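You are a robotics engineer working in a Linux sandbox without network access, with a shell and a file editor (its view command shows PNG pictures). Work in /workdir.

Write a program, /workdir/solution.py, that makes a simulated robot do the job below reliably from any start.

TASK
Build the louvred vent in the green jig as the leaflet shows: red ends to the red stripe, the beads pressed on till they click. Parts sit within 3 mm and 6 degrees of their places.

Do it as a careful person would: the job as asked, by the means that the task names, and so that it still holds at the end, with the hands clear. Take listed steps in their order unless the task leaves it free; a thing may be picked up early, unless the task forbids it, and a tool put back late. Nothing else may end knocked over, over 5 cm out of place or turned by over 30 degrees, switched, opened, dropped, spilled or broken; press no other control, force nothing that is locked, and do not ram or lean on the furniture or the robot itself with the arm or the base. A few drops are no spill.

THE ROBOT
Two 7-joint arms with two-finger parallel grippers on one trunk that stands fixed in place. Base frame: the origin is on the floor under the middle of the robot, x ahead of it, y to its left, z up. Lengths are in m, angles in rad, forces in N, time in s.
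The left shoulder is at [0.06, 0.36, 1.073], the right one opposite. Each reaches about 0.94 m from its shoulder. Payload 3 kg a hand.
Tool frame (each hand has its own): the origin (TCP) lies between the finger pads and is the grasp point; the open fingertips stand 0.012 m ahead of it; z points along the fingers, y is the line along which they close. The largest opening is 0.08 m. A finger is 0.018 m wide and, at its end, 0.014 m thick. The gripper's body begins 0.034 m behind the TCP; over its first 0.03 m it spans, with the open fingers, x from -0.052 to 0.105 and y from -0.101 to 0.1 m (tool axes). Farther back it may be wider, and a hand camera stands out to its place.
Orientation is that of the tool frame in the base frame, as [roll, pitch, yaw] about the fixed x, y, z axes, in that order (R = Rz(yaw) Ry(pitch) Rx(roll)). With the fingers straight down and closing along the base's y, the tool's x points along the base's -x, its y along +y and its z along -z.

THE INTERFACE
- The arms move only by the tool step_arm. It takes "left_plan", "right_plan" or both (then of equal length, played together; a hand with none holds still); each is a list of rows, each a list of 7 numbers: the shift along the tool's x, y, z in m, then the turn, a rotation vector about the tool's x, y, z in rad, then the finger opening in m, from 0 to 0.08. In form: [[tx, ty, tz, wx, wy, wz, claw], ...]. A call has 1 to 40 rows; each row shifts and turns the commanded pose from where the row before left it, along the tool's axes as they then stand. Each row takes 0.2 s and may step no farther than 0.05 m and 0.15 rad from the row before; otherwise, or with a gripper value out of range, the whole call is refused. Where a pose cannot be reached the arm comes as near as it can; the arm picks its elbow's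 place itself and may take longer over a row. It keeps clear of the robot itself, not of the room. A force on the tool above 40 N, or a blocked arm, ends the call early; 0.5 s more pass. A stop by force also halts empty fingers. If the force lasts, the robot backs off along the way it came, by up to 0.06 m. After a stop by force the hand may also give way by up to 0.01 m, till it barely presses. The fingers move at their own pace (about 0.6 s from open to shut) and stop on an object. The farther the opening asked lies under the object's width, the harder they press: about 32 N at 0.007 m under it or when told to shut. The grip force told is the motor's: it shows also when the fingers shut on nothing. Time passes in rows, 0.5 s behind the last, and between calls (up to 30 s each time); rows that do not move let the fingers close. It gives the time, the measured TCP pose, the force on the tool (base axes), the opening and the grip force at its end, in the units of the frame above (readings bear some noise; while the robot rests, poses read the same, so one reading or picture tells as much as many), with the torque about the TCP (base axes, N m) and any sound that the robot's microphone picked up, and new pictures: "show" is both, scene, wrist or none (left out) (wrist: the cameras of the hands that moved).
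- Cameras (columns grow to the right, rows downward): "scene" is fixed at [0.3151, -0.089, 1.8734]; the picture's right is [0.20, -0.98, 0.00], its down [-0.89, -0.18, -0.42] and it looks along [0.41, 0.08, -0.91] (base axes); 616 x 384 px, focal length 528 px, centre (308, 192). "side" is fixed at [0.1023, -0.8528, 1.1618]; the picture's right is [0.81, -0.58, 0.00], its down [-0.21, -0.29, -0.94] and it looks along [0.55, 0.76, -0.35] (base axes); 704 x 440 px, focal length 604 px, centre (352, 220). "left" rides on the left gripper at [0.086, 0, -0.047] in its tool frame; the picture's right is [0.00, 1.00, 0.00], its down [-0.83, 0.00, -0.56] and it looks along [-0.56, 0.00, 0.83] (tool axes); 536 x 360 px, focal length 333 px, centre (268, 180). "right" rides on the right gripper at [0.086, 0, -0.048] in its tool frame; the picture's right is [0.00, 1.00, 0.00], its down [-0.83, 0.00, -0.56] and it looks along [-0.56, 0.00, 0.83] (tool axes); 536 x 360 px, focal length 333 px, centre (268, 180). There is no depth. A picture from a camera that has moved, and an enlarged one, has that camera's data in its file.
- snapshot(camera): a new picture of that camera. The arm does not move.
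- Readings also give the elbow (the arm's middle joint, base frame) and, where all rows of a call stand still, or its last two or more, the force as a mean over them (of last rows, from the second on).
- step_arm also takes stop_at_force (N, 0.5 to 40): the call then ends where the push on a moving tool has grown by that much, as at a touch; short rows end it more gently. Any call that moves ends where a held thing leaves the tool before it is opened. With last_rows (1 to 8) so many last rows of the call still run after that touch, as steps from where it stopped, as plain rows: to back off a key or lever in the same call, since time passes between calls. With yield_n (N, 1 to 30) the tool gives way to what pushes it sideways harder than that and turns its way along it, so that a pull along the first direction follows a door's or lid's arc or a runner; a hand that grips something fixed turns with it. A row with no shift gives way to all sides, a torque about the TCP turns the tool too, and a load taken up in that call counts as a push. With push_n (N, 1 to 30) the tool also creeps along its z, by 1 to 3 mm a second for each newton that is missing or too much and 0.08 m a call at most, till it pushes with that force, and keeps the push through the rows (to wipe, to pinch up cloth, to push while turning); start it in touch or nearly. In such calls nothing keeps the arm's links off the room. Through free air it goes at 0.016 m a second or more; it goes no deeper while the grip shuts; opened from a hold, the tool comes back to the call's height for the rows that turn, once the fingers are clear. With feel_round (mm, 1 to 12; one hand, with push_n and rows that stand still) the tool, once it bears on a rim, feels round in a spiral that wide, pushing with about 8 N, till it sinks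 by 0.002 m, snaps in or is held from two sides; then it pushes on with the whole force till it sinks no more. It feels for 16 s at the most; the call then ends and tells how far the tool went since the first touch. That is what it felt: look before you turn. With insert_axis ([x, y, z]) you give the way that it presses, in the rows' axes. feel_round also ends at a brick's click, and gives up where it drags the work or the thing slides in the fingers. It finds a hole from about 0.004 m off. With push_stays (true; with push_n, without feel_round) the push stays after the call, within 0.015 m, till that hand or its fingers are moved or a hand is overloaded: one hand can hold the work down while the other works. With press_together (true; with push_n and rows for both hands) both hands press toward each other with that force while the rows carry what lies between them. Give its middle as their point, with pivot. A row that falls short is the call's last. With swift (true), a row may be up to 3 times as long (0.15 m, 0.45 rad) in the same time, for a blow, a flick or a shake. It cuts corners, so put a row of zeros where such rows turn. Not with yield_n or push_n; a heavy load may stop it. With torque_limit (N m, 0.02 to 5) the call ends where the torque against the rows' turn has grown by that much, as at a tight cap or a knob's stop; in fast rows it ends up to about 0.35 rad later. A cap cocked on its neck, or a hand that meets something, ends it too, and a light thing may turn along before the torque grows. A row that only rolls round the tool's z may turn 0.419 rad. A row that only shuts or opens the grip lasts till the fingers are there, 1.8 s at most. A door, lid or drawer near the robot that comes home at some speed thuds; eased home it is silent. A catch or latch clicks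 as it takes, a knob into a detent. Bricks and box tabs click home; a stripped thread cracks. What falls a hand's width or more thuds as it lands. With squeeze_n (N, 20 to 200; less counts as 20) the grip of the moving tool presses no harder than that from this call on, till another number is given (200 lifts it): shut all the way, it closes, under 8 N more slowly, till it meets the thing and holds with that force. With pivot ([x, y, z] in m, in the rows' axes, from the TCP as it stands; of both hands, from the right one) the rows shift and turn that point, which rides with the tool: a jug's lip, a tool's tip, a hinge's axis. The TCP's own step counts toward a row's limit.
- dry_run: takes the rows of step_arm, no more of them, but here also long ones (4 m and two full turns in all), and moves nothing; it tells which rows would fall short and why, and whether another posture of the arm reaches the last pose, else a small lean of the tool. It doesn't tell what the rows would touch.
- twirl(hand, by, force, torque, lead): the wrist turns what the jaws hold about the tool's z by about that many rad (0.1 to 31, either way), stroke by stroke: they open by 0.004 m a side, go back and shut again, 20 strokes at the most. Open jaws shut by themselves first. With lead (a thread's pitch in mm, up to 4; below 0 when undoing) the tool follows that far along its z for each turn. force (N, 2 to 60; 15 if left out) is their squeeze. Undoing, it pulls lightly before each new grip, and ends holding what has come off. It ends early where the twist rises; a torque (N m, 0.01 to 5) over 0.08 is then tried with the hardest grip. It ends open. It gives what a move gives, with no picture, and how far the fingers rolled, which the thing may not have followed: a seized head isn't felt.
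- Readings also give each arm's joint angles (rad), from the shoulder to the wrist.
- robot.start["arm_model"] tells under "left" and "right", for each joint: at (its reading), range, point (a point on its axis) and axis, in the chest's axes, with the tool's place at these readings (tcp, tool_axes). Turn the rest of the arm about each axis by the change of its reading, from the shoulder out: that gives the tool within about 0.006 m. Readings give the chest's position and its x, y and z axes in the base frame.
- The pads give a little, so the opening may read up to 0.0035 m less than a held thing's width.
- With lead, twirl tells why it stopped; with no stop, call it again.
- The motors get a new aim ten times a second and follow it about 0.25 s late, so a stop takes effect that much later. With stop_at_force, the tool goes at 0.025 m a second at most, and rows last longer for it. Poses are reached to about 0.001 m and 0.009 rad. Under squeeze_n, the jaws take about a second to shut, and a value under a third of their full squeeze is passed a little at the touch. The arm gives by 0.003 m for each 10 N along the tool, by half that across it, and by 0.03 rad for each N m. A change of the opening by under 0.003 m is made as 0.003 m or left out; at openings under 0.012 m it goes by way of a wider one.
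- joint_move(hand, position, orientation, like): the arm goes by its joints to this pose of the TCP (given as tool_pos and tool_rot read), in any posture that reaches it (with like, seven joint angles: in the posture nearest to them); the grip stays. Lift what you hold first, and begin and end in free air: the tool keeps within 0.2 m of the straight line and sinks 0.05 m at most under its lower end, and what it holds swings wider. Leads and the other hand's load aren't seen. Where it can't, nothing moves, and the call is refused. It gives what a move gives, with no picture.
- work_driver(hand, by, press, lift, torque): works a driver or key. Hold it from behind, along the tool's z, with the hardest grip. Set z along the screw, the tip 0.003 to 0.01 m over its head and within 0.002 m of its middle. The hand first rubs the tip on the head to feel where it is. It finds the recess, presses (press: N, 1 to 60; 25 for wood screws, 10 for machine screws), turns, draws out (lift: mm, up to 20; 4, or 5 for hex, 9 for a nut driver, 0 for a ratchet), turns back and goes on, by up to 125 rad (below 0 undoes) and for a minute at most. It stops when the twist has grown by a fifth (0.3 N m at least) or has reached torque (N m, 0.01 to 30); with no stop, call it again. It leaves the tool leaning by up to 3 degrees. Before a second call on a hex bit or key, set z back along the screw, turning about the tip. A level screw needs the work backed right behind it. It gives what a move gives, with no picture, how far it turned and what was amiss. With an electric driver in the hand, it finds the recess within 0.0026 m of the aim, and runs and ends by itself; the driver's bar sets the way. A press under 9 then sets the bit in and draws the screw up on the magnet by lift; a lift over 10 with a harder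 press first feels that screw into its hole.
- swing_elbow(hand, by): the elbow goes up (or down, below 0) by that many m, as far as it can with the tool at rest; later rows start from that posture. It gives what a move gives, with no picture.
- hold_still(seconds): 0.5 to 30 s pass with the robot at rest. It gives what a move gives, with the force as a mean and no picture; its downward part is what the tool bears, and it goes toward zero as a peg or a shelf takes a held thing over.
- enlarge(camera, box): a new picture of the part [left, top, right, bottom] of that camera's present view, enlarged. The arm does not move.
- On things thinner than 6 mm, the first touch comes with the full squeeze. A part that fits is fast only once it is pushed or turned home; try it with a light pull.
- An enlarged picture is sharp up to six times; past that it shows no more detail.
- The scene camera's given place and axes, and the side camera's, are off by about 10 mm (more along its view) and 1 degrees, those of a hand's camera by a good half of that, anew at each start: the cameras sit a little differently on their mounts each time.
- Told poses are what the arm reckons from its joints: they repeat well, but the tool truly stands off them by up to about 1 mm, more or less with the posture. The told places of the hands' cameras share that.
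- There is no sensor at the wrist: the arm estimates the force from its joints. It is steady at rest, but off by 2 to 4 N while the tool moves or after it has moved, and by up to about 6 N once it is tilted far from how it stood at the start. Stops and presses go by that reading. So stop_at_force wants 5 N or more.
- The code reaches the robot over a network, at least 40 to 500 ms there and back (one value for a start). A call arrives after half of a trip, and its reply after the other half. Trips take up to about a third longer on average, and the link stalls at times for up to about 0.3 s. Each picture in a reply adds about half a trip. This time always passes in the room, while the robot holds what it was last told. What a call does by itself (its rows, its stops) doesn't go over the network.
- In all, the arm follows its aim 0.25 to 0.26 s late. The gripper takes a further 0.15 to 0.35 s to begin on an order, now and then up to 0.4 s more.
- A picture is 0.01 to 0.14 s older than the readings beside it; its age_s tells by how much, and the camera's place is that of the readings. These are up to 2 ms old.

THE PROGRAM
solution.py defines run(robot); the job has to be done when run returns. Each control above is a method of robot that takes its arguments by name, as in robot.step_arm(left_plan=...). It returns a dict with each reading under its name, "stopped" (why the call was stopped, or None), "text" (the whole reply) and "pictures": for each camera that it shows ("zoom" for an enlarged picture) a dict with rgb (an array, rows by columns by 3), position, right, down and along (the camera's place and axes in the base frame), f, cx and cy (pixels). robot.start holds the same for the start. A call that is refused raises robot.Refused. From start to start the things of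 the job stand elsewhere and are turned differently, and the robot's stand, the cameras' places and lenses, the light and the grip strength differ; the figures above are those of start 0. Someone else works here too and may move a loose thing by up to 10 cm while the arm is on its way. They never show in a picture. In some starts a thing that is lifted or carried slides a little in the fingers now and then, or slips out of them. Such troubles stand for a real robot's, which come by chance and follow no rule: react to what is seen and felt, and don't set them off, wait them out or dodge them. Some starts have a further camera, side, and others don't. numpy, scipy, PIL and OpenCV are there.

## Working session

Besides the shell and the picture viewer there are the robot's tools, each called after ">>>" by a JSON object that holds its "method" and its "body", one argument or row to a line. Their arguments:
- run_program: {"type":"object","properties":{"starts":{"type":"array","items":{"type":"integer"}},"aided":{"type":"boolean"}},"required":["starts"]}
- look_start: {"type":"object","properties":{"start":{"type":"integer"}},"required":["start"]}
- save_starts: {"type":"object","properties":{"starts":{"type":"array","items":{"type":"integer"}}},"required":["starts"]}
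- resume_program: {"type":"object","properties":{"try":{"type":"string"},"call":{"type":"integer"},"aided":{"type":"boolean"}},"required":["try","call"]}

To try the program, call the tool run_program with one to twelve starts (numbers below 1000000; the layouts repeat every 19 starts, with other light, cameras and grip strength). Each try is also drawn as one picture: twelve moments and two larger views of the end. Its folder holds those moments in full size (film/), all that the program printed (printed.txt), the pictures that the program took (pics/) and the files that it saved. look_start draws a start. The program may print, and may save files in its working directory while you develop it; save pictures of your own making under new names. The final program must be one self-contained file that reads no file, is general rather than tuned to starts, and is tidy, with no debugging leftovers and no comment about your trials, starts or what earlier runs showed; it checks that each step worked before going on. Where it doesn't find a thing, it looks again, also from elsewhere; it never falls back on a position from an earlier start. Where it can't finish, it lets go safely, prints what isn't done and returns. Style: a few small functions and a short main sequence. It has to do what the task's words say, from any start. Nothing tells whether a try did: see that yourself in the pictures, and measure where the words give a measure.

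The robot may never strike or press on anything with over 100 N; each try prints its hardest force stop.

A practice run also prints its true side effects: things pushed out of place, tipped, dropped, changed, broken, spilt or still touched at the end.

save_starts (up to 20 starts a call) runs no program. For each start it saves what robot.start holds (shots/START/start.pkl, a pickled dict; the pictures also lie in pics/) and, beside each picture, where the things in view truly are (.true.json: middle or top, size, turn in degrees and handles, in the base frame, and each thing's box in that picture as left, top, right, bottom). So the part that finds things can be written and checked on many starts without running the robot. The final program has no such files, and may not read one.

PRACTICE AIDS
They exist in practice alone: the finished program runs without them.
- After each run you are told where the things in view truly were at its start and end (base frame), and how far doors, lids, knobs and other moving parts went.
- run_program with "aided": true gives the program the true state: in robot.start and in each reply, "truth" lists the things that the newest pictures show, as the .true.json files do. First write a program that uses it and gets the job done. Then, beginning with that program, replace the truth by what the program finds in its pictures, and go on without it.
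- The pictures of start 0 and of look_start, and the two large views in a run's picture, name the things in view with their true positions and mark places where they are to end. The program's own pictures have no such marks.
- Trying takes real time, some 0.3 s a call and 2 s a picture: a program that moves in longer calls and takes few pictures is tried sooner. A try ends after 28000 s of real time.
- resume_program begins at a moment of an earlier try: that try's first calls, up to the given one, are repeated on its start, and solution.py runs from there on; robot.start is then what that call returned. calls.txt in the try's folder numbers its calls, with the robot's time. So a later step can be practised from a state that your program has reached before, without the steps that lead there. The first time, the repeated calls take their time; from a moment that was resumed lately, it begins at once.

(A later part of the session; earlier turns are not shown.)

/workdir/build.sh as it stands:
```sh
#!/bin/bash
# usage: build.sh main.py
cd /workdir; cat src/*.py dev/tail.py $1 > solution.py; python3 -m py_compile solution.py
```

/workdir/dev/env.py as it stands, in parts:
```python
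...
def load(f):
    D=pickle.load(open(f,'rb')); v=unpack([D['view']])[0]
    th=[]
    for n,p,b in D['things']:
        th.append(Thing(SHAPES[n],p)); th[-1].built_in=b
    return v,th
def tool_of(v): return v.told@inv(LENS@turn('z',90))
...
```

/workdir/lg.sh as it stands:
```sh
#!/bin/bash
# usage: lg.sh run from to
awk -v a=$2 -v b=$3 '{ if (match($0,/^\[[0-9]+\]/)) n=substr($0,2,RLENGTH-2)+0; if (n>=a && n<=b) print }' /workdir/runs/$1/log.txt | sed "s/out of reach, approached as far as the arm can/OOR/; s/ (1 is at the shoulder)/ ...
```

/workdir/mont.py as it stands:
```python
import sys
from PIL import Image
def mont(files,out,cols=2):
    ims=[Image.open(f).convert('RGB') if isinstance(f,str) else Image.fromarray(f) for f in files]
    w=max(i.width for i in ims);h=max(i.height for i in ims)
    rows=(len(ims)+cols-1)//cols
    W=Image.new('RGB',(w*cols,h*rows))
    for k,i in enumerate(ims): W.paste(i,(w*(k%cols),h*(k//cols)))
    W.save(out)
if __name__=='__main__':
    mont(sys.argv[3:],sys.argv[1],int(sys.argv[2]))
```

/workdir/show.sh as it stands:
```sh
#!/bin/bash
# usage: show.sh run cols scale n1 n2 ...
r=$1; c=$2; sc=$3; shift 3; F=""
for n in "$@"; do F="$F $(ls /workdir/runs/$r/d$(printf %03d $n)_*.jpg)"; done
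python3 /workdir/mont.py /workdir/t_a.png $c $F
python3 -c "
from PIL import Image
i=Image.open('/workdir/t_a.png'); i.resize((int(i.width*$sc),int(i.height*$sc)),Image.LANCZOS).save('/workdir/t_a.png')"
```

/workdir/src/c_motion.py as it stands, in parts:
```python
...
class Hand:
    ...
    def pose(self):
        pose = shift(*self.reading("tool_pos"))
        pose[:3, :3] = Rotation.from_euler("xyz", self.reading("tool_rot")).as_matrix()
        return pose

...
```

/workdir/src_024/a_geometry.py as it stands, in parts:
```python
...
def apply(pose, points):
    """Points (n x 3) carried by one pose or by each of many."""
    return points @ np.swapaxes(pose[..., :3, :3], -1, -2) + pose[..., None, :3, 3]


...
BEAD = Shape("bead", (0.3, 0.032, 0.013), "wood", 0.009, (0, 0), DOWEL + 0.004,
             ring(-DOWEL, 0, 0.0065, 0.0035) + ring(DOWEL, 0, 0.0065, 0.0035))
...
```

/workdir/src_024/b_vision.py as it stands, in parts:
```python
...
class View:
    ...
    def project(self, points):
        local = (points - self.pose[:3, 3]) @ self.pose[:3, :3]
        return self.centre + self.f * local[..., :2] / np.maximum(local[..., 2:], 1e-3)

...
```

>>> {"method": "run_program", "body": {
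  "starts": [38,41,46,49,51,53,56,59]
}}

```text
start 38: the program ran to its end; ended at 1886 s after 806 calls; force stops 3, the hardest at 100 N; side effects: none; picture: runs/027_start38/film.png
truly, at the start (base frame, m): near stile middle [0.811, -0.19, 0.751], turned -170.0 degrees; far stile middle [0.755, -0.275, 0.751], turned 1.0 degrees; end rail middle [0.906, 0.091, 0.747], turned 36.0 degrees; end rail middle [0.81, 0.398, 0.747], turned -30.0 degrees; louvre slat middle [0.655, 0.455, 0.751], turned -90.0 degrees; louvre slat middle [0.655, 0.419, 0.751], turned -90.0 degrees; louvre slat middle [0.655, 0.383, 0.751], turned -90.0 degrees; louvre slat middle [0.655, 0.347, 0.751], turned -90.0 degrees; louvre slat middle [0.655, 0.311, 0.751], turned -90.0 degrees; louvre slat middle [0.655, 0.275, 0.751], turned -90.0 degrees; face bead middle [0.72, -0.322, 0.728], turned 0.0 degrees; face bead middle [0.788, -0.459, 0.728], turned 36.0 degrees
truly, at the end (base frame, m): near stile middle [0.622, 0.051, 0.761], turned -90.0 degrees; far stile middle [0.798, 0.049, 0.761], turned -90.0 degrees; end rail middle [0.71, -0.084, 0.757], turned 90.0 degrees; end rail middle [0.71, 0.184, 0.757], turned -90.0 degrees; louvre slat middle [0.709, 0.141, 0.76], turned -90.0 degrees; louvre slat middle [0.709, 0.105, 0.76], turned -90.0 degrees; louvre slat middle [0.709, 0.069, 0.76], turned -90.0 degrees; louvre slat middle [0.71, 0.033, 0.76], turned -90.0 degrees; louvre slat middle [0.709, -0.003, 0.76], turned -90.0 degrees; louvre slat middle [0.709, -0.039, 0.76], turned -90.0 degrees; face bead middle [0.802, 0.05, 0.788], turned -90.0 degrees; face bead middle [0.788, -0.459, 0.728], turned 36.0 degrees
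Trouble: the near stile does not go in.
Trouble: the bead does not go in.
Trouble: the bead does not go in.
Trouble: the bead slipped out of the right hand.
Trouble: the bead does not click.
Trouble: the bead does not click.
Trouble: the bead does not click.
FAILED the same step went wrong again and again
built 10 t=1886

start 41: the program ran to its end; ended at 704 s after 371 calls; force stops 0; side effects: none; picture: runs/027_start41/film.png
truly, at the start (base frame, m): near stile middle [0.727, -0.265, 0.751], turned -16.0 degrees; far stile middle [0.685, -0.364, 0.751], turned 2.0 degrees; end rail middle [0.694, 0.416, 0.747], turned -103.0 degrees; end rail middle [0.915, 0.201, 0.747], turned -162.0 degrees; louvre slat middle [0.655, 0.355, 0.751], turned -90.0 degrees; louvre slat middle [0.655, 0.319, 0.751], turned -90.0 degrees; louvre slat middle [0.655, 0.283, 0.751], turned -90.0 degrees; louvre slat middle [0.655, 0.247, 0.751], turned -90.0 degrees; louvre slat middle [0.655, 0.211, 0.751], turned -90.0 degrees; louvre slat middle [0.655, 0.175, 0.751], turned -90.0 degrees; face bead middle [0.776, -0.457, 0.728], turned -6.0 degrees; face bead middle [0.742, -0.551, 0.728], turned 9.0 degrees
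truly, at the end (base frame, m): near stile middle [0.622, -0.049, 0.761], turned -90.0 degrees; far stile middle [0.798, -0.049, 0.761], turned -90.0 degrees; end rail middle [0.71, 0.084, 0.757], turned -90.0 degrees; end rail middle [0.71, -0.184, 0.757], turned -90.0 degrees; louvre slat middle [0.709, 0.041, 0.76], turned -90.0 degrees; louvre slat middle [0.71, 0.005, 0.76], turned -90.0 degrees; louvre slat middle [0.711, -0.031, 0.76], turned -90.0 degrees; louvre slat middle [0.71, -0.067, 0.76], turned -90.0 degrees; louvre slat middle [0.709, -0.103, 0.76], turned -90.0 degrees; louvre slat middle [0.709, -0.139, 0.76], turned -90.0 degrees; face bead middle [0.802, -0.049, 0.789], turned 90.0 degrees; face bead middle [0.618, -0.049, 0.789], turned 90.0 degrees
built 12 t=704

start 46: the program ran to its end; ended at 624 s after 313 calls; force stops 1, the hardest at 56 N; side effects: none; picture: runs/027_start46/film.png
truly, at the start (base frame, m): near stile middle [0.834, -0.202, 0.751], turned -169.0 degrees; far stile middle [0.865, -0.287, 0.751], turned 173.0 degrees; end rail middle [0.916, 0.205, 0.747], turned 141.0 degrees; end rail middle [0.834, 0.376, 0.747], turned -119.0 degrees; louvre slat middle [0.655, 0.405, 0.751], turned -90.0 degrees; louvre slat middle [0.655, 0.369, 0.751], turned -90.0 degrees; louvre slat middle [0.655, 0.333, 0.751], turned -90.0 degrees; louvre slat middle [0.655, 0.297, 0.751], turned -90.0 degrees; louvre slat middle [0.655, 0.261, 0.751], turned -90.0 degrees; louvre slat middle [0.655, 0.225, 0.751], turned -90.0 degrees; face bead middle [0.765, -0.364, 0.728], turned 2.0 degrees; face bead middle [0.806, -0.481, 0.728], turned -176.0 degrees
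truly, at the end (base frame, m): near stile middle [0.622, 0.0, 0.761], turned -90.0 degrees; far stile middle [0.798, 0.001, 0.761], turned -90.0 degrees; end rail middle [0.71, -0.134, 0.757], turned 90.0 degrees; end rail middle [0.71, 0.134, 0.757], turned -90.0 degrees; louvre slat middle [0.71, 0.091, 0.76], turned -90.0 degrees; louvre slat middle [0.646, 0.377, 0.745], turned -70.0 degrees; louvre slat middle [0.662, 0.333, 0.751], turned -90.0 degrees; louvre slat middle [0.655, 0.297, 0.751], turned -90.0 degrees; louvre slat middle [0.655, 0.261, 0.751], turned -90.0 degrees; louvre slat middle [0.655, 0.225, 0.751], turned -90.0 degrees; face bead middle [0.765, -0.364, 0.728], turned 2.0 degrees; face bead middle [0.806, -0.481, 0.728], turned -176.0 degrees
Trouble: the slat slipped out of the left hand.
Trouble: the left hand was stopped in row 2 (left hand): the force on the tool passed its limit at 56 N (the readings are from after the stop); the commanded pose is now the measured one.
Trouble: the left hand falls short.
Trouble: the slat is no longer where it was.
Trouble: the slat is no longer where it was.
Trouble: the slat is no longer where it was.
FAILED the same step went wrong again and again
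built 5 t=624

start 49: the program ran to its end; ended at 810 s after 428 calls; force stops 0; side effects: none; picture: runs/027_start49/film.png
truly, at the start (base frame, m): near stile middle [0.898, -0.273, 0.751], turned 170.0 degrees; far stile middle [0.772, -0.365, 0.751], turned -4.0 degrees; end rail middle [0.782, 0.278, 0.747], turned 12.0 degrees; end rail middle [0.933, 0.312, 0.747], turned 134.0 degrees; louvre slat middle [0.655, 0.355, 0.751], turned -90.0 degrees; louvre slat middle [0.655, 0.319, 0.751], turned -90.0 degrees; louvre slat middle [0.655, 0.283, 0.751], turned -90.0 degrees; louvre slat middle [0.655, 0.247, 0.751], turned -90.0 degrees; louvre slat middle [0.655, 0.211, 0.751], turned -90.0 degrees; louvre slat middle [0.655, 0.175, 0.751], turned -90.0 degrees; face bead middle [0.72, -0.422, 0.728], turned 0.0 degrees; face bead middle [0.71, -0.551, 0.728], turned 6.0 degrees
truly, at the end (base frame, m): near stile middle [0.622, -0.049, 0.761], turned -90.0 degrees; far stile middle [0.798, -0.049, 0.761], turned -90.0 degrees; end rail middle [0.71, 0.084, 0.757], turned 90.0 degrees; end rail middle [0.71, -0.184, 0.757], turned 90.0 degrees; louvre slat middle [0.71, 0.041, 0.76], turned -90.0 degrees; louvre slat middle [0.71, 0.005, 0.76], turned -90.0 degrees; louvre slat middle [0.71, -0.031, 0.76], turned -90.0 degrees; louvre slat middle [0.71, -0.067, 0.76], turned -90.0 degrees; louvre slat middle [0.71, -0.103, 0.76], turned -90.0 degrees; louvre slat middle [0.711, -0.139, 0.76], turned -90.0 degrees; face bead middle [0.802, -0.049, 0.789], turned 90.0 degrees; face bead middle [0.618, -0.049, 0.789], turned 90.0 degrees
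Trouble: the slat slipped out of the left hand.
built 12 t=810

start 51: the program ran to its end; ended at 726 s after 390 calls; force stops 0; side effects: none; picture: runs/027_start51/film.png
truly, at the start (base frame, m): near stile middle [0.815, -0.233, 0.751], turned 15.0 degrees; far stile middle [0.708, -0.363, 0.751], turned 4.0 degrees; end rail middle [0.939, 0.251, 0.747], turned 28.0 degrees; end rail middle [0.826, 0.24, 0.747], turned 7.0 degrees; louvre slat middle [0.655, 0.355, 0.751], turned -90.0 degrees; louvre slat middle [0.655, 0.319, 0.751], turned -90.0 degrees; louvre slat middle [0.655, 0.283, 0.751], turned -90.0 degrees; louvre slat middle [0.655, 0.247, 0.751], turned -90.0 degrees; louvre slat middle [0.655, 0.211, 0.751], turned -90.0 degrees; louvre slat middle [0.655, 0.175, 0.751], turned -90.0 degrees; face bead middle [0.769, -0.449, 0.728], turned -9.0 degrees; face bead middle [0.745, -0.564, 0.728], turned 6.0 degrees
truly, at the end (base frame, m): near stile middle [0.622, -0.049, 0.761], turned -90.0 degrees; far stile middle [0.798, -0.049, 0.761], turned -90.0 degrees; end rail middle [0.71, -0.184, 0.757], turned 90.0 degrees; end rail middle [0.71, 0.085, 0.757], turned 90.0 degrees; louvre slat middle [0.708, 0.041, 0.76], turned -90.0 degrees; louvre slat middle [0.709, 0.005, 0.76], turned -90.0 degrees; louvre slat middle [0.71, -0.031, 0.76], turned -90.0 degrees; louvre slat middle [0.709, -0.067, 0.76], turned 90.0 degrees; louvre slat middle [0.711, -0.103, 0.76], turned -90.0 degrees; louvre slat middle [0.711, -0.139, 0.76], turned -90.0 degrees; face bead middle [0.802, -0.049, 0.789], turned 90.0 degrees; face bead middle [0.618, -0.049, 0.789], turned 90.0 degrees
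built 12 t=726

start 53: the program ran to its end; ended at 733 s after 357 calls; force stops 0; side effects: none; picture: runs/027_start53/film.png
truly, at the start (base frame, m): near stile middle [0.765, -0.394, 0.751], turned 167.0 degrees; far stile middle [0.721, -0.47, 0.751], turned -1.0 degrees; end rail middle [0.857, 0.2, 0.747], turned 77.0 degrees; end rail middle [0.853, -0.089, 0.747], turned 175.0 degrees; louvre slat middle [0.655, 0.255, 0.751], turned -90.0 degrees; louvre slat middle [0.655, 0.219, 0.751], turned -90.0 degrees; louvre slat middle [0.655, 0.183, 0.751], turned -90.0 degrees; louvre slat middle [0.655, 0.147, 0.751], turned -90.0 degrees; louvre slat middle [0.655, 0.111, 0.751], turned -90.0 degrees; louvre slat middle [0.655, 0.075, 0.751], turned -90.0 degrees; face bead middle [0.72, -0.522, 0.728], turned 0.0 degrees; face bead middle [0.725, -0.669, 0.728], turned -169.0 degrees
truly, at the end (base frame, m): near stile middle [0.622, -0.15, 0.761], turned -90.0 degrees; far stile middle [0.798, -0.149, 0.761], turned -90.0 degrees; end rail middle [0.71, -0.016, 0.757], turned 90.0 degrees; end rail middle [0.71, -0.284, 0.757], turned 90.0 degrees; louvre slat middle [0.709, -0.059, 0.76], turned 90.0 degrees; louvre slat middle [0.71, -0.095, 0.76], turned -90.0 degrees; louvre slat middle [0.709, -0.131, 0.76], turned -90.0 degrees; louvre slat middle [0.71, -0.167, 0.76], turned -90.0 degrees; louvre slat middle [0.71, -0.203, 0.76], turned -90.0 degrees; louvre slat middle [0.712, -0.239, 0.76], turned -90.0 degrees; face bead middle [0.802, -0.149, 0.789], turned 90.0 degrees; face bead middle [0.618, -0.15, 0.789], turned -90.0 degrees
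built 12 t=733

start 56: the program ran to its end; ended at 767 s after 404 calls; force stops 0; side effects: none; picture: runs/027_start56/film.png
truly, at the start (base frame, m): near stile middle [0.834, -0.148, 0.751], turned 13.0 degrees; far stile middle [0.821, -0.287, 0.751], turned -6.0 degrees; end rail middle [0.788, 0.381, 0.747], turned 11.0 degrees; end rail middle [0.923, 0.401, 0.747], turned 149.0 degrees; louvre slat middle [0.655, 0.455, 0.751], turned -90.0 degrees; louvre slat middle [0.655, 0.419, 0.751], turned -90.0 degrees; louvre slat middle [0.655, 0.383, 0.751], turned -90.0 degrees; louvre slat middle [0.655, 0.347, 0.751], turned -90.0 degrees; louvre slat middle [0.655, 0.311, 0.751], turned -90.0 degrees; louvre slat middle [0.655, 0.275, 0.751], turned -90.0 degrees; face bead middle [0.741, -0.511, 0.728], turned -9.0 degrees; face bead middle [0.722, -0.392, 0.728], turned -6.0 degrees
truly, at the end (base frame, m): near stile middle [0.622, 0.05, 0.761], turned -90.0 degrees; far stile middle [0.798, 0.05, 0.761], turned -90.0 degrees; end rail middle [0.71, 0.185, 0.757], turned 90.0 degrees; end rail middle [0.71, -0.083, 0.757], turned 90.0 degrees; louvre slat middle [0.71, 0.141, 0.76], turned -90.0 degrees; louvre slat middle [0.711, 0.105, 0.76], turned -90.0 degrees; louvre slat middle [0.71, 0.069, 0.76], turned -90.0 degrees; louvre slat middle [0.711, 0.033, 0.76], turned -90.0 degrees; louvre slat middle [0.711, -0.003, 0.76], turned -90.0 degrees; louvre slat middle [0.71, -0.039, 0.76], turned -90.0 degrees; face bead middle [0.618, 0.05, 0.789], turned 90.0 degrees; face bead middle [0.802, 0.05, 0.789], turned 90.0 degrees
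built 12 t=767

start 59: the program ran to its end; ended at 931 s after 452 calls; force stops 0; side effects: none; picture: runs/027_start59/film.png
truly, at the start (base frame, m): near stile middle [0.824, -0.358, 0.751], turned -9.0 degrees; far stile middle [0.79, -0.443, 0.751], turned -2.0 degrees; end rail middle [0.787, 0.251, 0.747], turned -3.0 degrees; end rail middle [0.843, 0.037, 0.747], turned 178.0 degrees; louvre slat middle [0.655, 0.255, 0.751], turned -90.0 degrees; louvre slat middle [0.655, 0.219, 0.751], turned -90.0 degrees; louvre slat middle [0.655, 0.183, 0.751], turned -90.0 degrees; louvre slat middle [0.655, 0.147, 0.751], turned -90.0 degrees; louvre slat middle [0.655, 0.111, 0.751], turned -90.0 degrees; louvre slat middle [0.655, 0.075, 0.751], turned -90.0 degrees; face bead middle [0.73, -0.517, 0.728], turned -9.0 degrees; face bead middle [0.696, -0.648, 0.728], turned 177.0 degrees
truly, at the end (base frame, m): near stile middle [0.622, -0.15, 0.761], turned -90.0 degrees; far stile middle [0.798, -0.149, 0.761], turned -90.0 degrees; end rail middle [0.71, -0.016, 0.757], turned 90.0 degrees; end rail middle [0.71, -0.284, 0.757], turned 90.0 degrees; louvre slat middle [0.71, -0.059, 0.76], turned -90.0 degrees; louvre slat middle [0.709, -0.095, 0.76], turned -90.0 degrees; louvre slat middle [0.71, -0.131, 0.76], turned -90.0 degrees; louvre slat middle [0.71, -0.167, 0.76], turned -90.0 degrees; louvre slat middle [0.71, -0.203, 0.76], turned -90.0 degrees; louvre slat middle [0.71, -0.239, 0.76], turned -90.0 degrees; face bead middle [0.802, -0.149, 0.789], turned 90.0 degrees; face bead middle [0.618, -0.15, 0.789], turned -90.0 degrees
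Trouble: the slat slipped out of the left hand.
Trouble: the slat slipped out of the right hand.
built 12 t=931
```

```bash
cd /workdir; grep -nE "== step|TROUBLE|limit|heard" runs/027_start38/log.txt | cut -c1-200
```

```text
3:[45] == step 0 t=103
16:[77] == step 1 t=181
32:[135] TROUBLE the near stile does not go in
44:[185] == step 2 t=442
54:[212] == step 3 t=497
65:[240] == step 4 t=555
75:[264] == step 5 t=602
85:[286] == step 6 t=646
98:[312] == step 7 t=710
110:[342] == step 8 t=780
123:[370] == step 9 t=848
135:[400] == step 10 t=919
156:[465] TROUBLE the bead does not go in
183:[559] TROUBLE the bead does not go in
202:[625] TROUBLE the bead slipped out of the right hand
229:[707]    ! ['stopped in row 13 (left hand): the force on the tool passed its limit at 100 N (the readings are from after the stop); the commanded pose is now the measured one']
231:[710]    ! ['stopped in row 14 (left hand): the force on the tool passed its limit at 77 N (the readings are from after the stop); the commanded pose is now the measured one']
237:[719] TROUBLE the bead does not click
240:[748]    ! ['stopped in row 14 (left hand): the force on the tool passed its limit at 66 N (the readings are from after the stop); the commanded pose is now the measured one']
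248:[760] TROUBLE the bead does not click
259:[800] TROUBLE the bead does not click
260:[800] TROUBLE Traceback (most recent call last):
```

```bash
cd /workdir && ./lg.sh 027_start38 78 135 | cut -c1-150; echo ...; ./lg.sh 027_start38 401 720 | grep -v touch | cut -c1-140
```

```text
[81]   seen 0.82 [-0.26 0.14 -0.41 | -0.00 0.03 -0.06]
[89]   measure 0.57 1.00 err [0.51 -0.16 -0.56 | -0.04 0.01 -0.01] in hand [-0.72 -0.24 -1.25 | 0.01 0.10 -0.03]
[94]   examine 0.74 0.74 in hand [-0.29 1.79 -1.52 | -0.11 0.12 0.03]
[97]   measure 0.57 1.00 err [1.08 -0.08 -0.88 | -0.04 0.03 -0.00] in hand [0.24 -1.31 0.13 | 0.05 0.02 -0.10]
[101]   examine 0.73 0.74 in hand [-0.53 0.04 -0.39 | -0.08 0.01 0.10]
[104]   measure 0.29 1.00 err [1.15 -0.11 -1.08 | -0.05 0.05 0.00] in hand [-0.25 -0.64 0.58 | 0.02 -0.05 -0.02]
[108]   examine 0.71 0.70 in hand [0.30 0.18 -0.11 | -0.08 0.15 0.03]
[112]   measure 0.25 1.00 err [1.05 -0.43 -1.15 | -0.02 0.04 -0.07] in hand [-0.56 -1.07 0.04 | 0.04 0.12 -0.07]
[117]   examine 0.73 0.70 in hand [0.28 -0.27 0.42 | -0.07 0.07 0.09]
[120]   measure 0.25 1.00 err [0.74 -0.51 -1.52 | -0.06 0.07 -0.03] in hand [-0.31 -0.28 -0.08 | 0.02 -0.12 -0.06]
[124]   examine 0.75 0.74 in hand [0.33 0.48 -0.48 | 0.06 -0.36 -0.20]
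[127]   measure 0.50 0.67 err [0.81 -0.38 -0.97 | -0.07 0.11 -0.03] in hand [-1.29 -0.83 0.08 | 0.03 0.24 0.00]
[131]   examine 0.73 0.74 in hand [-0.78 -0.15 -0.35 | -0.03 0.15 0.00]
[135]   measure 0.25 1.00 err [0.07 -0.55 -0.94 | -0.06 0.11 -0.08] in hand [-0.46 -0.89 -0.08 | 0.03 0.09 -0.07]
[135] TROUBLE the near stile does not go in
...
[403]   seen 0.96 [0.18 0.11 -0.32 | -0.00 -0.11 -0.00]
[411]   measure 0.75 0.37 err [0.00 -0.00 -0.00 | -0.00 0.00 -0.00] in hand [4.50 0.27 -0.42 | 0.03 0.23 -0.07]
[416]   examine 0.89 0.61 in hand [0.53 -1.23 -0.70 | 0.35 0.21 0.03]
[419]   measure 0.62 0.17 err [1.11 -0.18 -1.74 | -0.03 -0.02 -0.03] in hand [4.10 0.95 0.02 | 0.06 0.15 -0.30]
[423]   examine 0.89 0.63 in hand [2.37 -1.72 -0.34 | 0.17 -0.17 -0.45]
[426]   measure 0.71 0.55 err [2.17 -1.26 -3.29 | -0.05 -0.06 -0.04] in hand [8.94 0.70 -0.56 | -0.01 -0.03 -0.23]
[430]   examine 0.86 0.61 in hand [1.39 -1.31 -0.77 | 0.03 0.01 0.03]
[433]   measure 0.69 0.65 err [3.12 -0.28 -5.65 | -0.05 -0.10 -0.03] in hand [5.93 0.70 -0.23 | 0.00 -0.19 -0.18]
[435]   sight err [2.95 -0.51 -4.96 | 0.17 -0.17 -0.05] kept 13/14, 5/5
[437]   lined up [-0.25 -0.11 0.24 | -0.12 0.09 0.13]
[438]   started [-0.45 -0.81 8.74 | -0.12 0.09 0.13] [-2.2  1.9 -2. ]
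[439]   sight err [2.95 -0.51 -5.03 | 0.23 -0.16 -0.05] kept 13/14, 5/5
[445]   examine 0.87 0.67 in hand [-6.61 -0.90 -0.16 | 0.10 0.10 -0.01]
[449]   measure 0.54 0.49 err [4.14 -1.31 -5.08 | 0.12 -0.24 -0.12] in hand [5.83 0.43 -0.48 | 0.03 -0.17 -0.12]
[454]   examine 0.84 0.61 in hand [1.64 -0.83 -0.80 | -0.06 0.03 0.03]
[458]   measure 0.50 0.49 err [4.18 -1.57 -6.50 | 0.16 -0.27 -0.10] in hand [-0.36 0.75 0.48 | 0.07 -0.43 -0.23]
[462]   examine 0.88 0.57 in hand [0.33 -0.72 0.20 | -0.12 0.07 0.08]
[465]   measure 0.47 0.56 err [4.83 -1.86 -5.85 | 0.13 -0.27 -0.08] in hand [6.17 -0.06 -0.13 | 0.00 0.11 0.02]
[465] TROUBLE the bead does not go in
[492] parts 12 [('bead', '[808.8 -190.0 727.4 | 0.10 0.02 45.10]'), ('bead', '[787.6 -459.1 727.9 | -0.07 -0.02 36.04]')] gone 0
[492] pick right bead -62/-20/-/11 skew 0 open 60
[494]   seen 0.96 [-0.19 0.08 -0.15 | -0.00 -0.05 0.02]
[502]   measure 0.62 0.67 err [0.00 0.00 0.00 | 0.00 -0.00 -0.00] in hand [3.25 0.16 0.25 | 0.01 0.30 -0.06]
[504]   sight err [0.20 0.86 -0.25 | 0.10 0.03 0.01] kept 7/7, 2/2
[506]   lined up [-0.86 -0.37 0.55 | -0.05 -0.11 -0.09]
[507]   started [-1.11 -0.93 8.82 | -0.27 0.17 -0.28] [ 2.2 -0.1 -1.3]
[508]   sight err [0.19 1.12 -0.43 | 0.14 0.02 -0.01] kept 9/9, 2/2
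[514]   examine 0.93 0.57 in hand [-3.70 -4.25 -0.83 | 0.19 -0.36 -0.03]
[517]   measure 0.57 0.52 err [1.91 0.54 -2.38 | 0.07 0.00 -0.04] in hand [9.73 0.43 -0.50 | -0.00 -0.02 -0.10]
[521]   examine 0.94 0.66 in hand [1.83 -0.10 -0.79 | -0.33 0.03 0.04]
[524]   measure 0.60 0.32 err [3.79 -0.34 -5.09 | 0.00 -0.00 -0.02] in hand [8.34 0.03 -0.07 | 0.05 -0.20 -0.02]
[528]   examine 0.84 0.57 in hand [2.90 -1.45 -0.28 | 0.16 0.05 -0.02]
[531]   measure 0.60 0.49 err [3.81 -0.43 -6.20 | 0.03 -0.06 0.04] in hand [5.41 0.87 0.10 | 0.06 -0.31 -0.24]
[535]   examine 0.85 0.57 in hand [0.37 -2.34 -0.07 | 0.07 -0.21 -0.44]
[538]   measure 0.56 0.28 err [5.80 -1.68 -6.13 | 0.09 0.01 -0.01] in hand [5.41 0.01 -0.58 | 0.03 0.16 -0.02]
[542]   examine 0.96 0.67 in hand [1.29 -0.54 0.00 | 0.03 0.19 -0.01]
[545]   measure 0.67 0.65 err [5.39 -2.25 -9.66 | 0.03 -0.04 -0.03] in hand [0.73 -0.08 -0.34 | 0.02 -0.03 0.03]
[547]   sight err [5.93 -2.40 -9.38 | 0.08 0.03 -0.11] kept 11/14, 2/4
[549]   lined up [-0.06 -0.08 -0.73 | -0.12 -0.05 -0.06]
[550]   started [-0.48 -0.42 8.24 | -0.12 0.07 -0.01] [ 1.4  1.2 -1. ]
[551]   sight err [5.93 -2.62 -9.36 | 0.22 0.00 -0.16] kept 14/15, 3/4
[556]   examine 0.95 0.53 in hand [2.00 -1.37 0.03 | 0.05 0.13 -0.51]
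[559]   measure 0.78 0.57 err [6.91 -3.69 -10.54 | 0.18 0.03 -0.20] in hand [3.50 0.66 -0.90 | 0.05 -0.14 -0.19]
[559] TROUBLE the bead does not go in
[583] parts 12 [('bead', '[810.8 -188.9 727.4 | -0.17 0.00 44.94]'), ('bead', '[787.8 -459.4 727.9 | -0.09 0.01 36.12]')] gone 0
[583] pick right bead -62/-20/-/11 skew 0 open 60
[585]   seen 0.96 [0.08 -0.04 -0.28 | 0.00 -0.01 -0.04]
[593]   measure 0.75 1.00 err [-0.00 0.00 0.00 | 0.00 0.00 -0.00] in hand [4.53 0.49 0.47 | 0.04 0.16 -0.17]
[595]   sight err [0.18 0.43 -0.22 | 0.05 0.03 0.00] kept 8/8, 3/3
[597]   lined up [0.64 1.08 -0.09 | -0.13 0.09 0.17]
[598]   started [0.34 0.58 8.41 | -0.13 0.09 0.17] [-0.1  3.5 -1.4]
[599]   sight err [0.18 0.71 -0.41 | 0.09 0.03 -0.02] kept 8/8, 3/3
[604]   examine 0.89 0.63 in hand [-4.65 -1.54 0.24 | 0.33 0.02 -0.08]
[607]   measure 0.75 1.00 err [1.03 -0.40 -1.53 | -0.01 -0.04 -0.00] in hand [4.27 0.28 0.08 | 0.00 0.04 -0.08]
[610]   sight err [0.88 0.18 -1.49 | 0.05 -0.07 0.01] kept 6/6, 1/1
[612]   lined up [-0.21 -0.44 0.27 | -0.17 0.07 -0.04]
[613]   started [-0.51 -0.64 9.77 | -0.17 0.07 -0.04] [ 0.5  0.  -3.5]
[614]   sight err [0.88 0.31 -1.58 | 0.12 -0.07 -0.01] kept 5/5, 1/1
[620]   examine 0.90 0.57 in hand [-2.98 -3.93 -1.40 | -0.31 -0.10 0.91]
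[624]   measure 0.61 0.45 err [3.93 -0.72 -3.56 | 0.04 -0.07 -0.02] in hand [9.26 0.09 -0.75 | 0.04 -0.36 -0.03]
[625] TROUBLE the bead slipped out of the right hand
[646] parts 12 [('bead', '[787.8 -459.0 727.9 | -0.10 0.01 36.08]'), ('bead', '[635.6 69.8 786.9 | 0.73 -0.02 175.27]')] gone 1
[646] pick left bead 38/10/+/10 skew 0 open 60
[649]   seen 0.91 [2.74 -0.36 0.76 | -0.00 -0.01 -0.01]
[656]   measure 0.79 0.57 err [-0.90 0.33 0.95 | -0.09 -0.02 -0.10] in hand [2.51 -0.12 0.25 | 0.01 0.26 -0.02]
[660]   examine 0.71 0.20 in hand [-0.03 -0.24 1.11 | -0.15 0.31 -0.02]
[663]   measure 0.79 0.62 err [-0.83 0.52 1.05 | -0.11 -0.05 -0.10] in hand [2.85 -0.38 -0.73 | -0.01 0.05 -0.06]
[665]   sight err [-0.83 0.73 1.31 | -0.09 -0.04 -0.08] kept 12/13, 2/2
[667]   lined up [-0.28 0.06 0.19 | -0.10 0.07 0.14]
[668]   started [-0.94 -0.47 2.81 | -0.10 0.42 0.02] [-3.1 -0.6  2. ]
[669]   sight err [-0.83 0.77 1.07 | -0.10 -0.04 -0.08] kept 7/13, 0/2
[675]   examine 0.93 0.70 in hand [-51.05 -2.00 4.11 | 0.55 2.54 -0.63]
[679]   measure 0.60 0.80 err [-1.23 1.23 2.15 | -0.09 -0.14 0.04] in hand [-1.88 0.62 -0.35 | -0.00 0.37 0.20]
[681]   sight err [-1.48 1.16 1.79 | -0.13 -0.12 0.04] kept 12/14, 8/8
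[683]   lined up [-0.44 -0.08 0.11 | -0.23 -0.12 0.03]
[684]   started [-1.20 -0.46 8.05 | -0.18 0.22 0.02] [-2.3 -1.7  1.3]
[685]   sight err [-1.40 0.96 1.19 | -0.08 -0.11 0.05] kept 12/14, 8/8
[690]   examine 0.91 0.61 in hand [0.71 0.14 -0.25 | -0.01 -0.17 -0.03]
[693]   measure 0.86 0.80 err [0.38 -0.05 0.51 | -0.09 -0.36 -0.31] in hand [0.40 0.90 -0.28 | -0.05 -1.16 0.23]
[695]   sight err [-0.47 0.38 0.83 | -0.04 -0.33 -0.25] kept 17/21, 8/8
[697]   lined up [-0.70 -0.06 -0.24 | -0.24 -0.04 -0.00]
[698]   started [-0.74 -0.69 0.14 | -0.13 -0.39 0.10] [-3.6  0.4  5.2]
[699]   sight err [-0.66 0.21 0.88 | -0.05 -0.32 -0.23] kept 17/21, 8/8
[699]   in [-0.65 -0.50 0.02 | -0.14 -0.38 0.09] short 0.0 [-3.6  0.4  5.2]
[705]   inspect 0.90 0.90 [-1.18 -0.36 -0.04 | 1.09 0.26 0.37]
[707]    ! ['stopped in row 13 (left hand): the force on the tool passed its limit at 100 N (the readings are from after the stop); the comm
[707]   pushed left from 0.6 to 2.6 [-3.3 -1.6  3.9]
[710]    ! ['stopped in row 14 (left hand): the force on the tool passed its limit at 77 N (the readings are from after the stop); the comma
[710]   pushed left from 0.6 to 2.7 [-2.8 -0.8  3.9]
[714]   pushed left from 0.6 to 2.6 [-3.7 -0.7  2.3]
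[718]   pushed left from 0.6 to 4.1 [-2.6  0.2  3.9]
[719] TROUBLE the bead does not click
```

```bash
cd /workdir && ls runs/027_start38/*.jpg | xargs -n1 basename | sed 's/.jpg//' | awk '{printf "%s ", $0}' | sed 's/d0*//g; s/_measure/m/g; s/_examine/e/g; s/_sight/s/g; s/_survey/v/g; s/_inspect/i/g; s/_pick/P/g'
```

```text
1P 2m 3m 4s 5s 6i 7P 8m 9e 10m 11e 12m 13e 14m 15e 16m 17e 18m 19e 20m 21v 22v 23v 24v 25v 26v 27P 28m 29s 30s 31i 32P 33m 34s 35s 36i 37P 38e 39m 40s 41s 42i 43P 44m 45s 46s 47i 48P 49m 50s 51s 52i 53P 54m 55s 56s 57i 58P 59m 60s 61s 62i 63P 64m 65s 66s 67i 68P 69m 70s 71s 72i 73P 74m 75e 76m 77e 78m 79e 80m 81s 82s 83e 84m 85e 86m 87e 88m 89v 90v 91v 92v 93v 94v 95P 96m 97s 98s 99e 100m 101e 102m 103e 104m 105e 106m 107e 108m 109s 110s 111e 112m 113v 114v 115v 116v 117v 118v 119P 120m 121s 122s 123e 124m 125s 126s 127e 128m 129v 130v 131v 132v 133v 134v 135P 136m 137e 138m 139s 140s 141e 142m 143s 144s 145e 146m 147s 148s 149i 150v 151v 152v 153v 154v 155v 156i 157v 158v 159v 160v 161v 162v 163i 
```

```bash
cd /workdir && ./show.sh 027_start38 2 0.6 12 11 74 75
```

```text
(no output)
```

View /workdir/t_a.png

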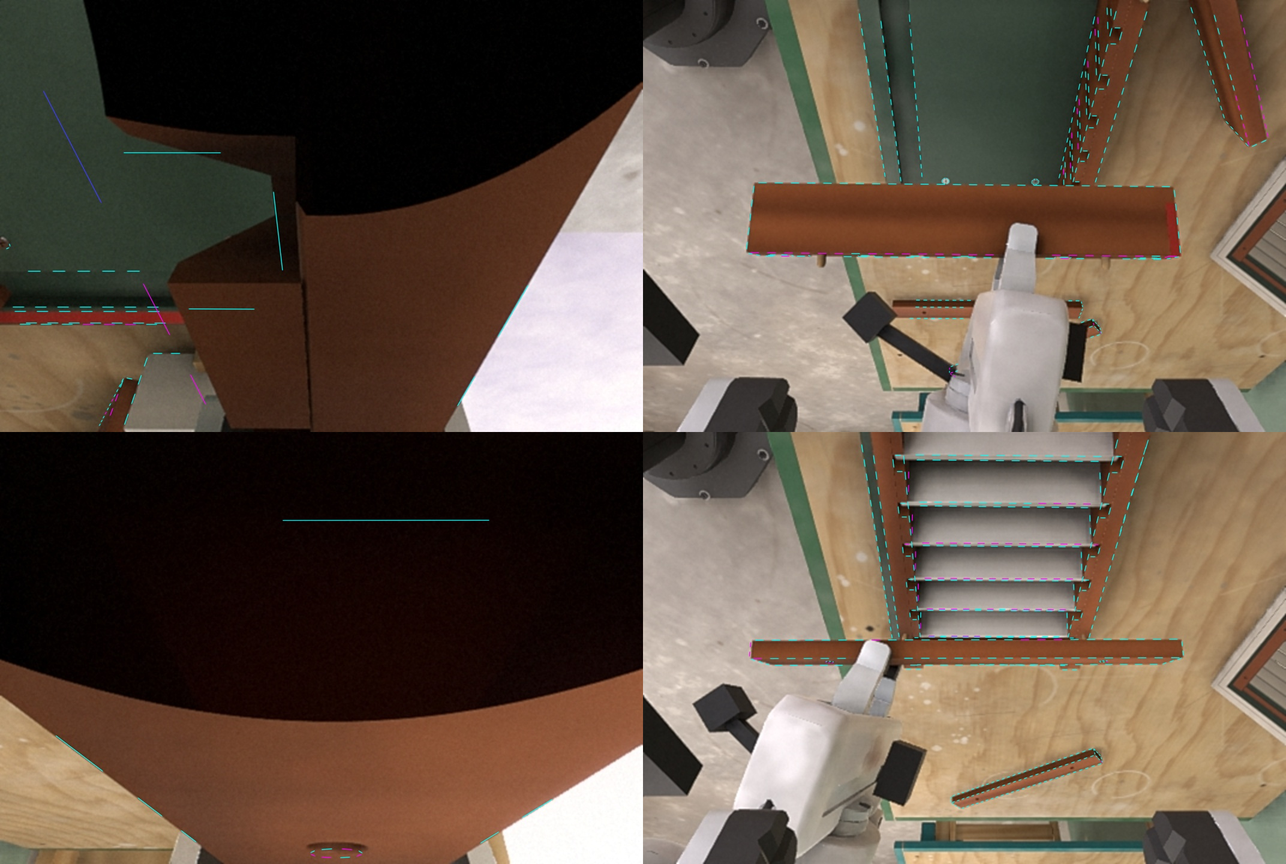

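```bash
cd /workdir && ./show.sh 027_start38 2 0.6 139 140 148 149; ./lg.sh 027_start38 700 806 | cut -c1-150; sed -n '704,712p' runs/027_start38/calls.txt
```

```text
[705]   inspect 0.90 0.90 [-1.18 -0.36 -0.04 | 1.09 0.26 0.37]
[707]    ! ['stopped in row 13 (left hand): the force on the tool passed its limit at 100 N (the readings are from after the stop); the commanded pose
[707]   pushed left from 0.6 to 2.6 [-3.3 -1.6  3.9]
[710]    ! ['stopped in row 14 (left hand): the force on the tool passed its limit at 77 N (the readings are from after the stop); the commanded pose 
[710]   pushed left from 0.6 to 2.7 [-2.8 -0.8  3.9]
[714]    ! ['stopped in row 21 (left hand): touch']
[714]   pushed left from 0.6 to 2.6 [-3.7 -0.7  2.3]
[718]    ! ['stopped in row 21 (left hand): touch']
[718]   pushed left from 0.6 to 4.1 [-2.6  0.2  3.9]
[719] TROUBLE the bead does not click
[742] parts 12 [('bead', '[787.7 -459.2 727.9 | -0.10 -0.01 36.05]'), ('bead', '[802.2 49.8 787.8 | 1.12 0.08 89.93]')] gone 0
[746]   inspect 0.90 0.90 [-0.35 -0.42 -0.30 | 0.88 0.19 -0.05]
[748]    ! ['stopped in row 14 (left hand): the force on the tool passed its limit at 66 N (the readings are from after the stop); the commanded pose 
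[748]   pushed left from 0.2 to 2.8 [-3.1 -0.8  1.7]
[751]    ! ['stopped in row 20 (left hand): touch']
[751]   pushed left from 0.2 to 2.7 [-3.1  0.2  4. ]
[755]    ! ['stopped in row 21 (left hand): touch']
[755]   pushed left from 0.2 to 2.6 [-3.3 -0.6  4.1]
[759]    ! ['stopped in row 21 (left hand): touch']
[759]   pushed left from 0.2 to 4.0 [-3.7  0.8  2.9]
[760] TROUBLE the bead does not click
[780] parts 12 [('bead', '[787.8 -459.4 727.9 | -0.10 -0.01 36.11]'), ('bead', '[801.9 49.5 787.6 | 0.87 0.17 89.81]')] gone 0
[785]   inspect 0.94 0.94 [-0.66 0.09 -0.41 | 0.82 0.30 -0.01]
[787]    ! ['stopped in row 16 (left hand): touch']
[787]   pushed left from 0.4 to 2.6 [-2.9 -0.5  5.3]
[791]    ! ['stopped in row 20 (left hand): touch']
[791]   pushed left from 0.4 to 2.8 [-4.7 -0.5  5.3]
[795]    ! ['stopped in row 21 (left hand): touch']
[795]   pushed left from 0.4 to 2.8 [-2.8 -0.6  3.6]
[799]    ! ['stopped in row 20 (left hand): touch']
[799]   pushed left from 0.4 to 4.2 [-2.8 -0.8  4.8]
[800] TROUBLE the bead does not click
[800] TROUBLE Traceback (most recent call last):
  File "solution.py", line 1503, in run
    persist(cell,build_in,*STEPS[k])
    ~~~~~~~^^^^^^^^^^^^^^^^^^^^^^^^^
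  File "solution.py", line 1392, in persist
    raise Trouble("the same step went wrong again and again")
<run_path>.Trouble: the same step went wrong again and again

[806] END t=1886
704 1650.1 s step_arm
705 1650.5 s snapshot
706 1655.4 s step_arm
707 1658.8 s step_arm
708 1660.1 s step_arm
709 1661.9 s step_arm
710 1665.6 s step_arm
711 1666.9 s step_arm
712 1668.2 s step_arm
```

View /workdir/t_a.png

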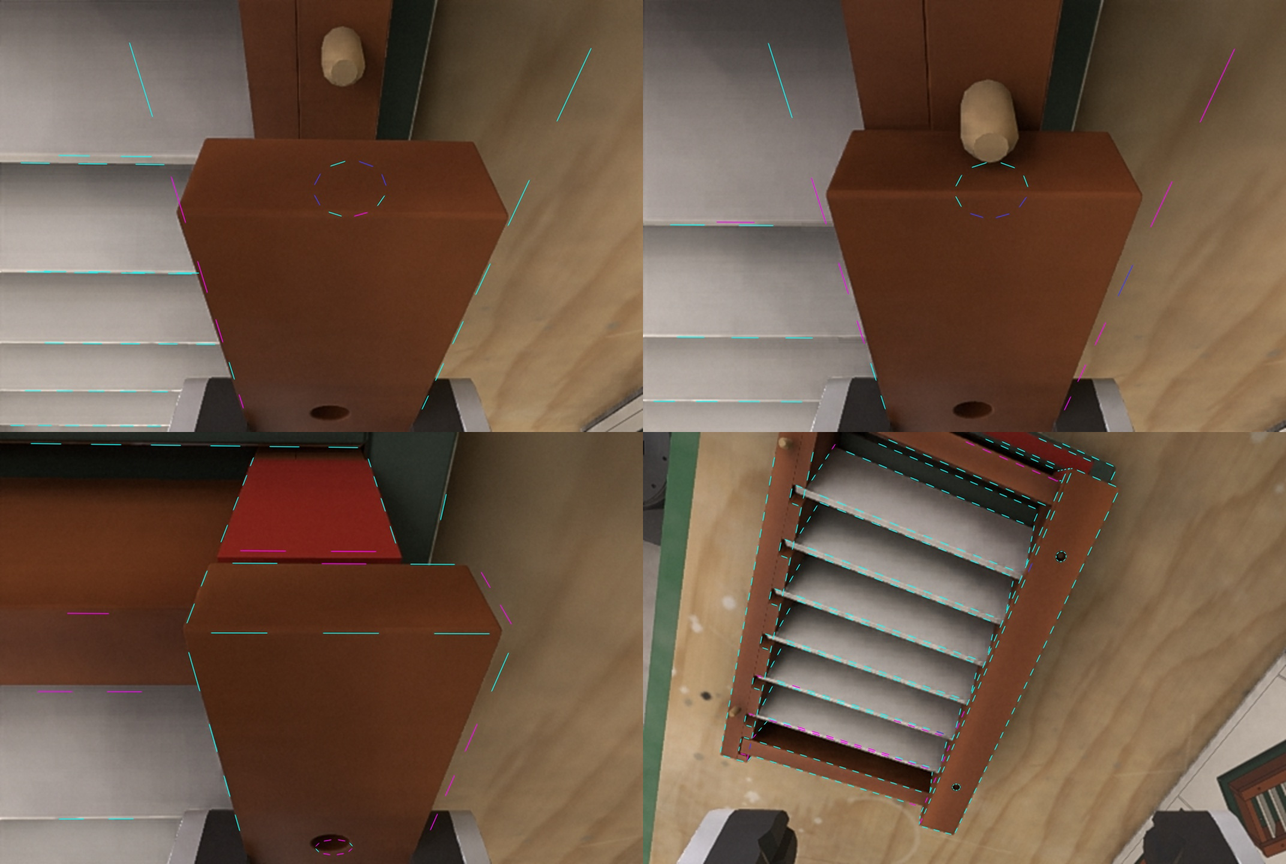

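```bash
cd /workdir && for r in 027_start41 027_start56 026_start52; do tail -16 runs/$r/log.txt | grep -E "pushed|inspect|heard|  in " | cut -c1-120; echo; done; cat > dev/m_x.py <<'E'
def run(robot):
    r=robot.snapshot(camera='scene')
    for t in r['truth']['things'] if isinstance(r['truth'],dict) else r['truth']:
        if 'bead' in str(t): print(t)
    r=robot.snapshot(camera='left')
    r=robot.enlarge(camera='left',box=[300,30,480,150])
E
./build.sh dev/m_x.py
```

```text
[339]    ! ['heard: snap', 'stopped in row 17 (right hand): touch']
[339]   pushed right from 1.5 to 1.7 [-0.8 -1.5  1.2]
[355]   in [-0.37 -0.79 1.79 | -0.14 0.41 -0.22] short 0.0 [-1.7 -2.2  6.7]
[362]   inspect 0.93 0.91 [0.12 -0.36 0.96 | 0.17 0.24 0.05]
[365]    ! ['heard: snap', 'stopped in row 15 (right hand): touch']
[365]   pushed right from 1.6 to 1.2 [ 1.3 -2.3 -0.8]

[383]   in [-0.41 -0.18 0.80 | -0.38 -0.54 -0.15] short 0.0 [ 0.4 -1.   4.7]
[389]   inspect 0.78 0.78 [-0.43 0.40 0.42 | 0.99 -0.32 0.03]
[394]   pushed left from 1.3 to 2.5 [0.4 0.2 3.1]
[397]    ! ['heard: snap', 'stopped in row 17 (left hand): touch']
[397]   pushed left from 1.3 to 1.2 [ 2.4 -0.6  2.8]

[469]    ! ['heard: thud', 'stopped in row 5 (right hand): the held thing left the tool; the commanded pose is now the m
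[503]   in [0.59 -0.79 0.31 | -0.16 0.30 -0.18] short 0.0 [-3.4  0.8  8.7]
[509]   inspect 0.82 [0.73 -0.43 1.03 | 1.22 0.22 0.26]
[512]    ! ['heard: snap', 'stopped in row 17 (left hand): touch']
[512]   pushed left from 1.6 to -0.0 [-1.1 -0.3  0. ]
```

>>> {"method": "resume_program", "body": {
  "try": "027_start38",
  "call": 705,
  "aided": true
}}

```text
start 38: the program ran to its end; ended at 1653 s after 3 calls; force stops 0; side effects: none; picture: runs/028_start38/film.png
truly, at the start (base frame, m): near stile middle [0.811, -0.19, 0.751], turned -170.0 degrees; far stile middle [0.755, -0.275, 0.751], turned 1.0 degrees; end rail middle [0.906, 0.091, 0.747], turned 36.0 degrees; end rail middle [0.81, 0.398, 0.747], turned -30.0 degrees; louvre slat middle [0.655, 0.455, 0.751], turned -90.0 degrees; louvre slat middle [0.655, 0.419, 0.751], turned -90.0 degrees; louvre slat middle [0.655, 0.383, 0.751], turned -90.0 degrees; louvre slat middle [0.655, 0.347, 0.751], turned -90.0 degrees; louvre slat middle [0.655, 0.311, 0.751], turned -90.0 degrees; louvre slat middle [0.655, 0.275, 0.751], turned -90.0 degrees; face bead middle [0.72, -0.322, 0.728], turned 0.0 degrees; face bead middle [0.788, -0.459, 0.728], turned 36.0 degrees
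truly, at the end (base frame, m): near stile middle [0.622, 0.051, 0.761], turned -90.0 degrees; far stile middle [0.798, 0.049, 0.761], turned -90.0 degrees; end rail middle [0.71, -0.084, 0.757], turned 90.0 degrees; end rail middle [0.71, 0.184, 0.757], turned -90.0 degrees; louvre slat middle [0.709, 0.141, 0.76], turned -90.0 degrees; louvre slat middle [0.71, 0.105, 0.76], turned -90.0 degrees; louvre slat middle [0.709, 0.069, 0.76], turned -90.0 degrees; louvre slat middle [0.71, 0.033, 0.76], turned -90.0 degrees; louvre slat middle [0.709, -0.003, 0.76], turned -90.0 degrees; louvre slat middle [0.708, -0.039, 0.76], turned -90.0 degrees; face bead middle [0.802, 0.049, 0.788], turned -90.0 degrees; face bead middle [0.788, -0.459, 0.728], turned 36.0 degrees; vent leaflet middle [1.133, 0.012, 0.855], turned -94.0 degrees
{'name': 'face bead', 'centre': [0.802, 0.049, 0.788], 'size': [0.3, 0.032, 0.013], 'yaw': -90.0, 'tilt': 180, 'foot_top_z': [0.782, 0.795]}
{'name': 'face bead', 'centre': [0.788, -0.459, 0.728], 'size': [0.3, 0.032, 0.013], 'yaw': 36.0, 'tilt': 0, 'foot_top_z': [0.722, 0.735]}
```

```bash
cd /workdir && ls runs/028_start38/pics; ls runs/027_start56/*.jpg | tail -6 | xargs -n1 basename; python3 - <<'E'
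from dev.env import *
ims=[]
def crop(f,k=0):
    v,th=load(f); b=min((t for t in th if t.shape is BEAD),key=lambda t:norm(t.pose[:3,3]-tool_of(v)[:3,3]))
    out=[]
    for x in (-0.1,0.1):
        P=apply(b.pose,np.array([[x-.02,-.02,.0065],[x+.02,-.02,.0065],[x+.02,.02,.0065],[x-.02,.02,.0065]]))
        H=cv2.getPerspectiveTransform(v.project(P).astype('f4'),np.array([[0,0],[200,0],[200,200],[0,200]],'f4'))
        out.append(cv2.warpPerspective(v.rgb,H,(200,200),flags=cv2.INTER_CUBIC))
    return np.vstack(out)
import glob
fs=['runs/027_start38/d149_inspect.pkl','runs/027_start38/d135_pick.pkl','runs/027_start38/d119_pick.pkl','runs/027_start38/d073_pick.pkl']+[sorted(glob.glob(f'runs/027_start56/*{k}.pkl'))[-1] for k in('inspect','pick')]
Image.fromarray(np.hstack([crop(f) for f in fs])).save('t_a.png')
E
```

```text
767_left.json
767_left.png
768_scene.json
768_scene.png
769_left.json
769_left.png
770_zoom.json
770_zoom.png
d061_inspect.jpg
d062_pick.jpg
d063_measure.jpg
d064_sight.jpg
d065_sight.jpg
d066_inspect.jpg
```

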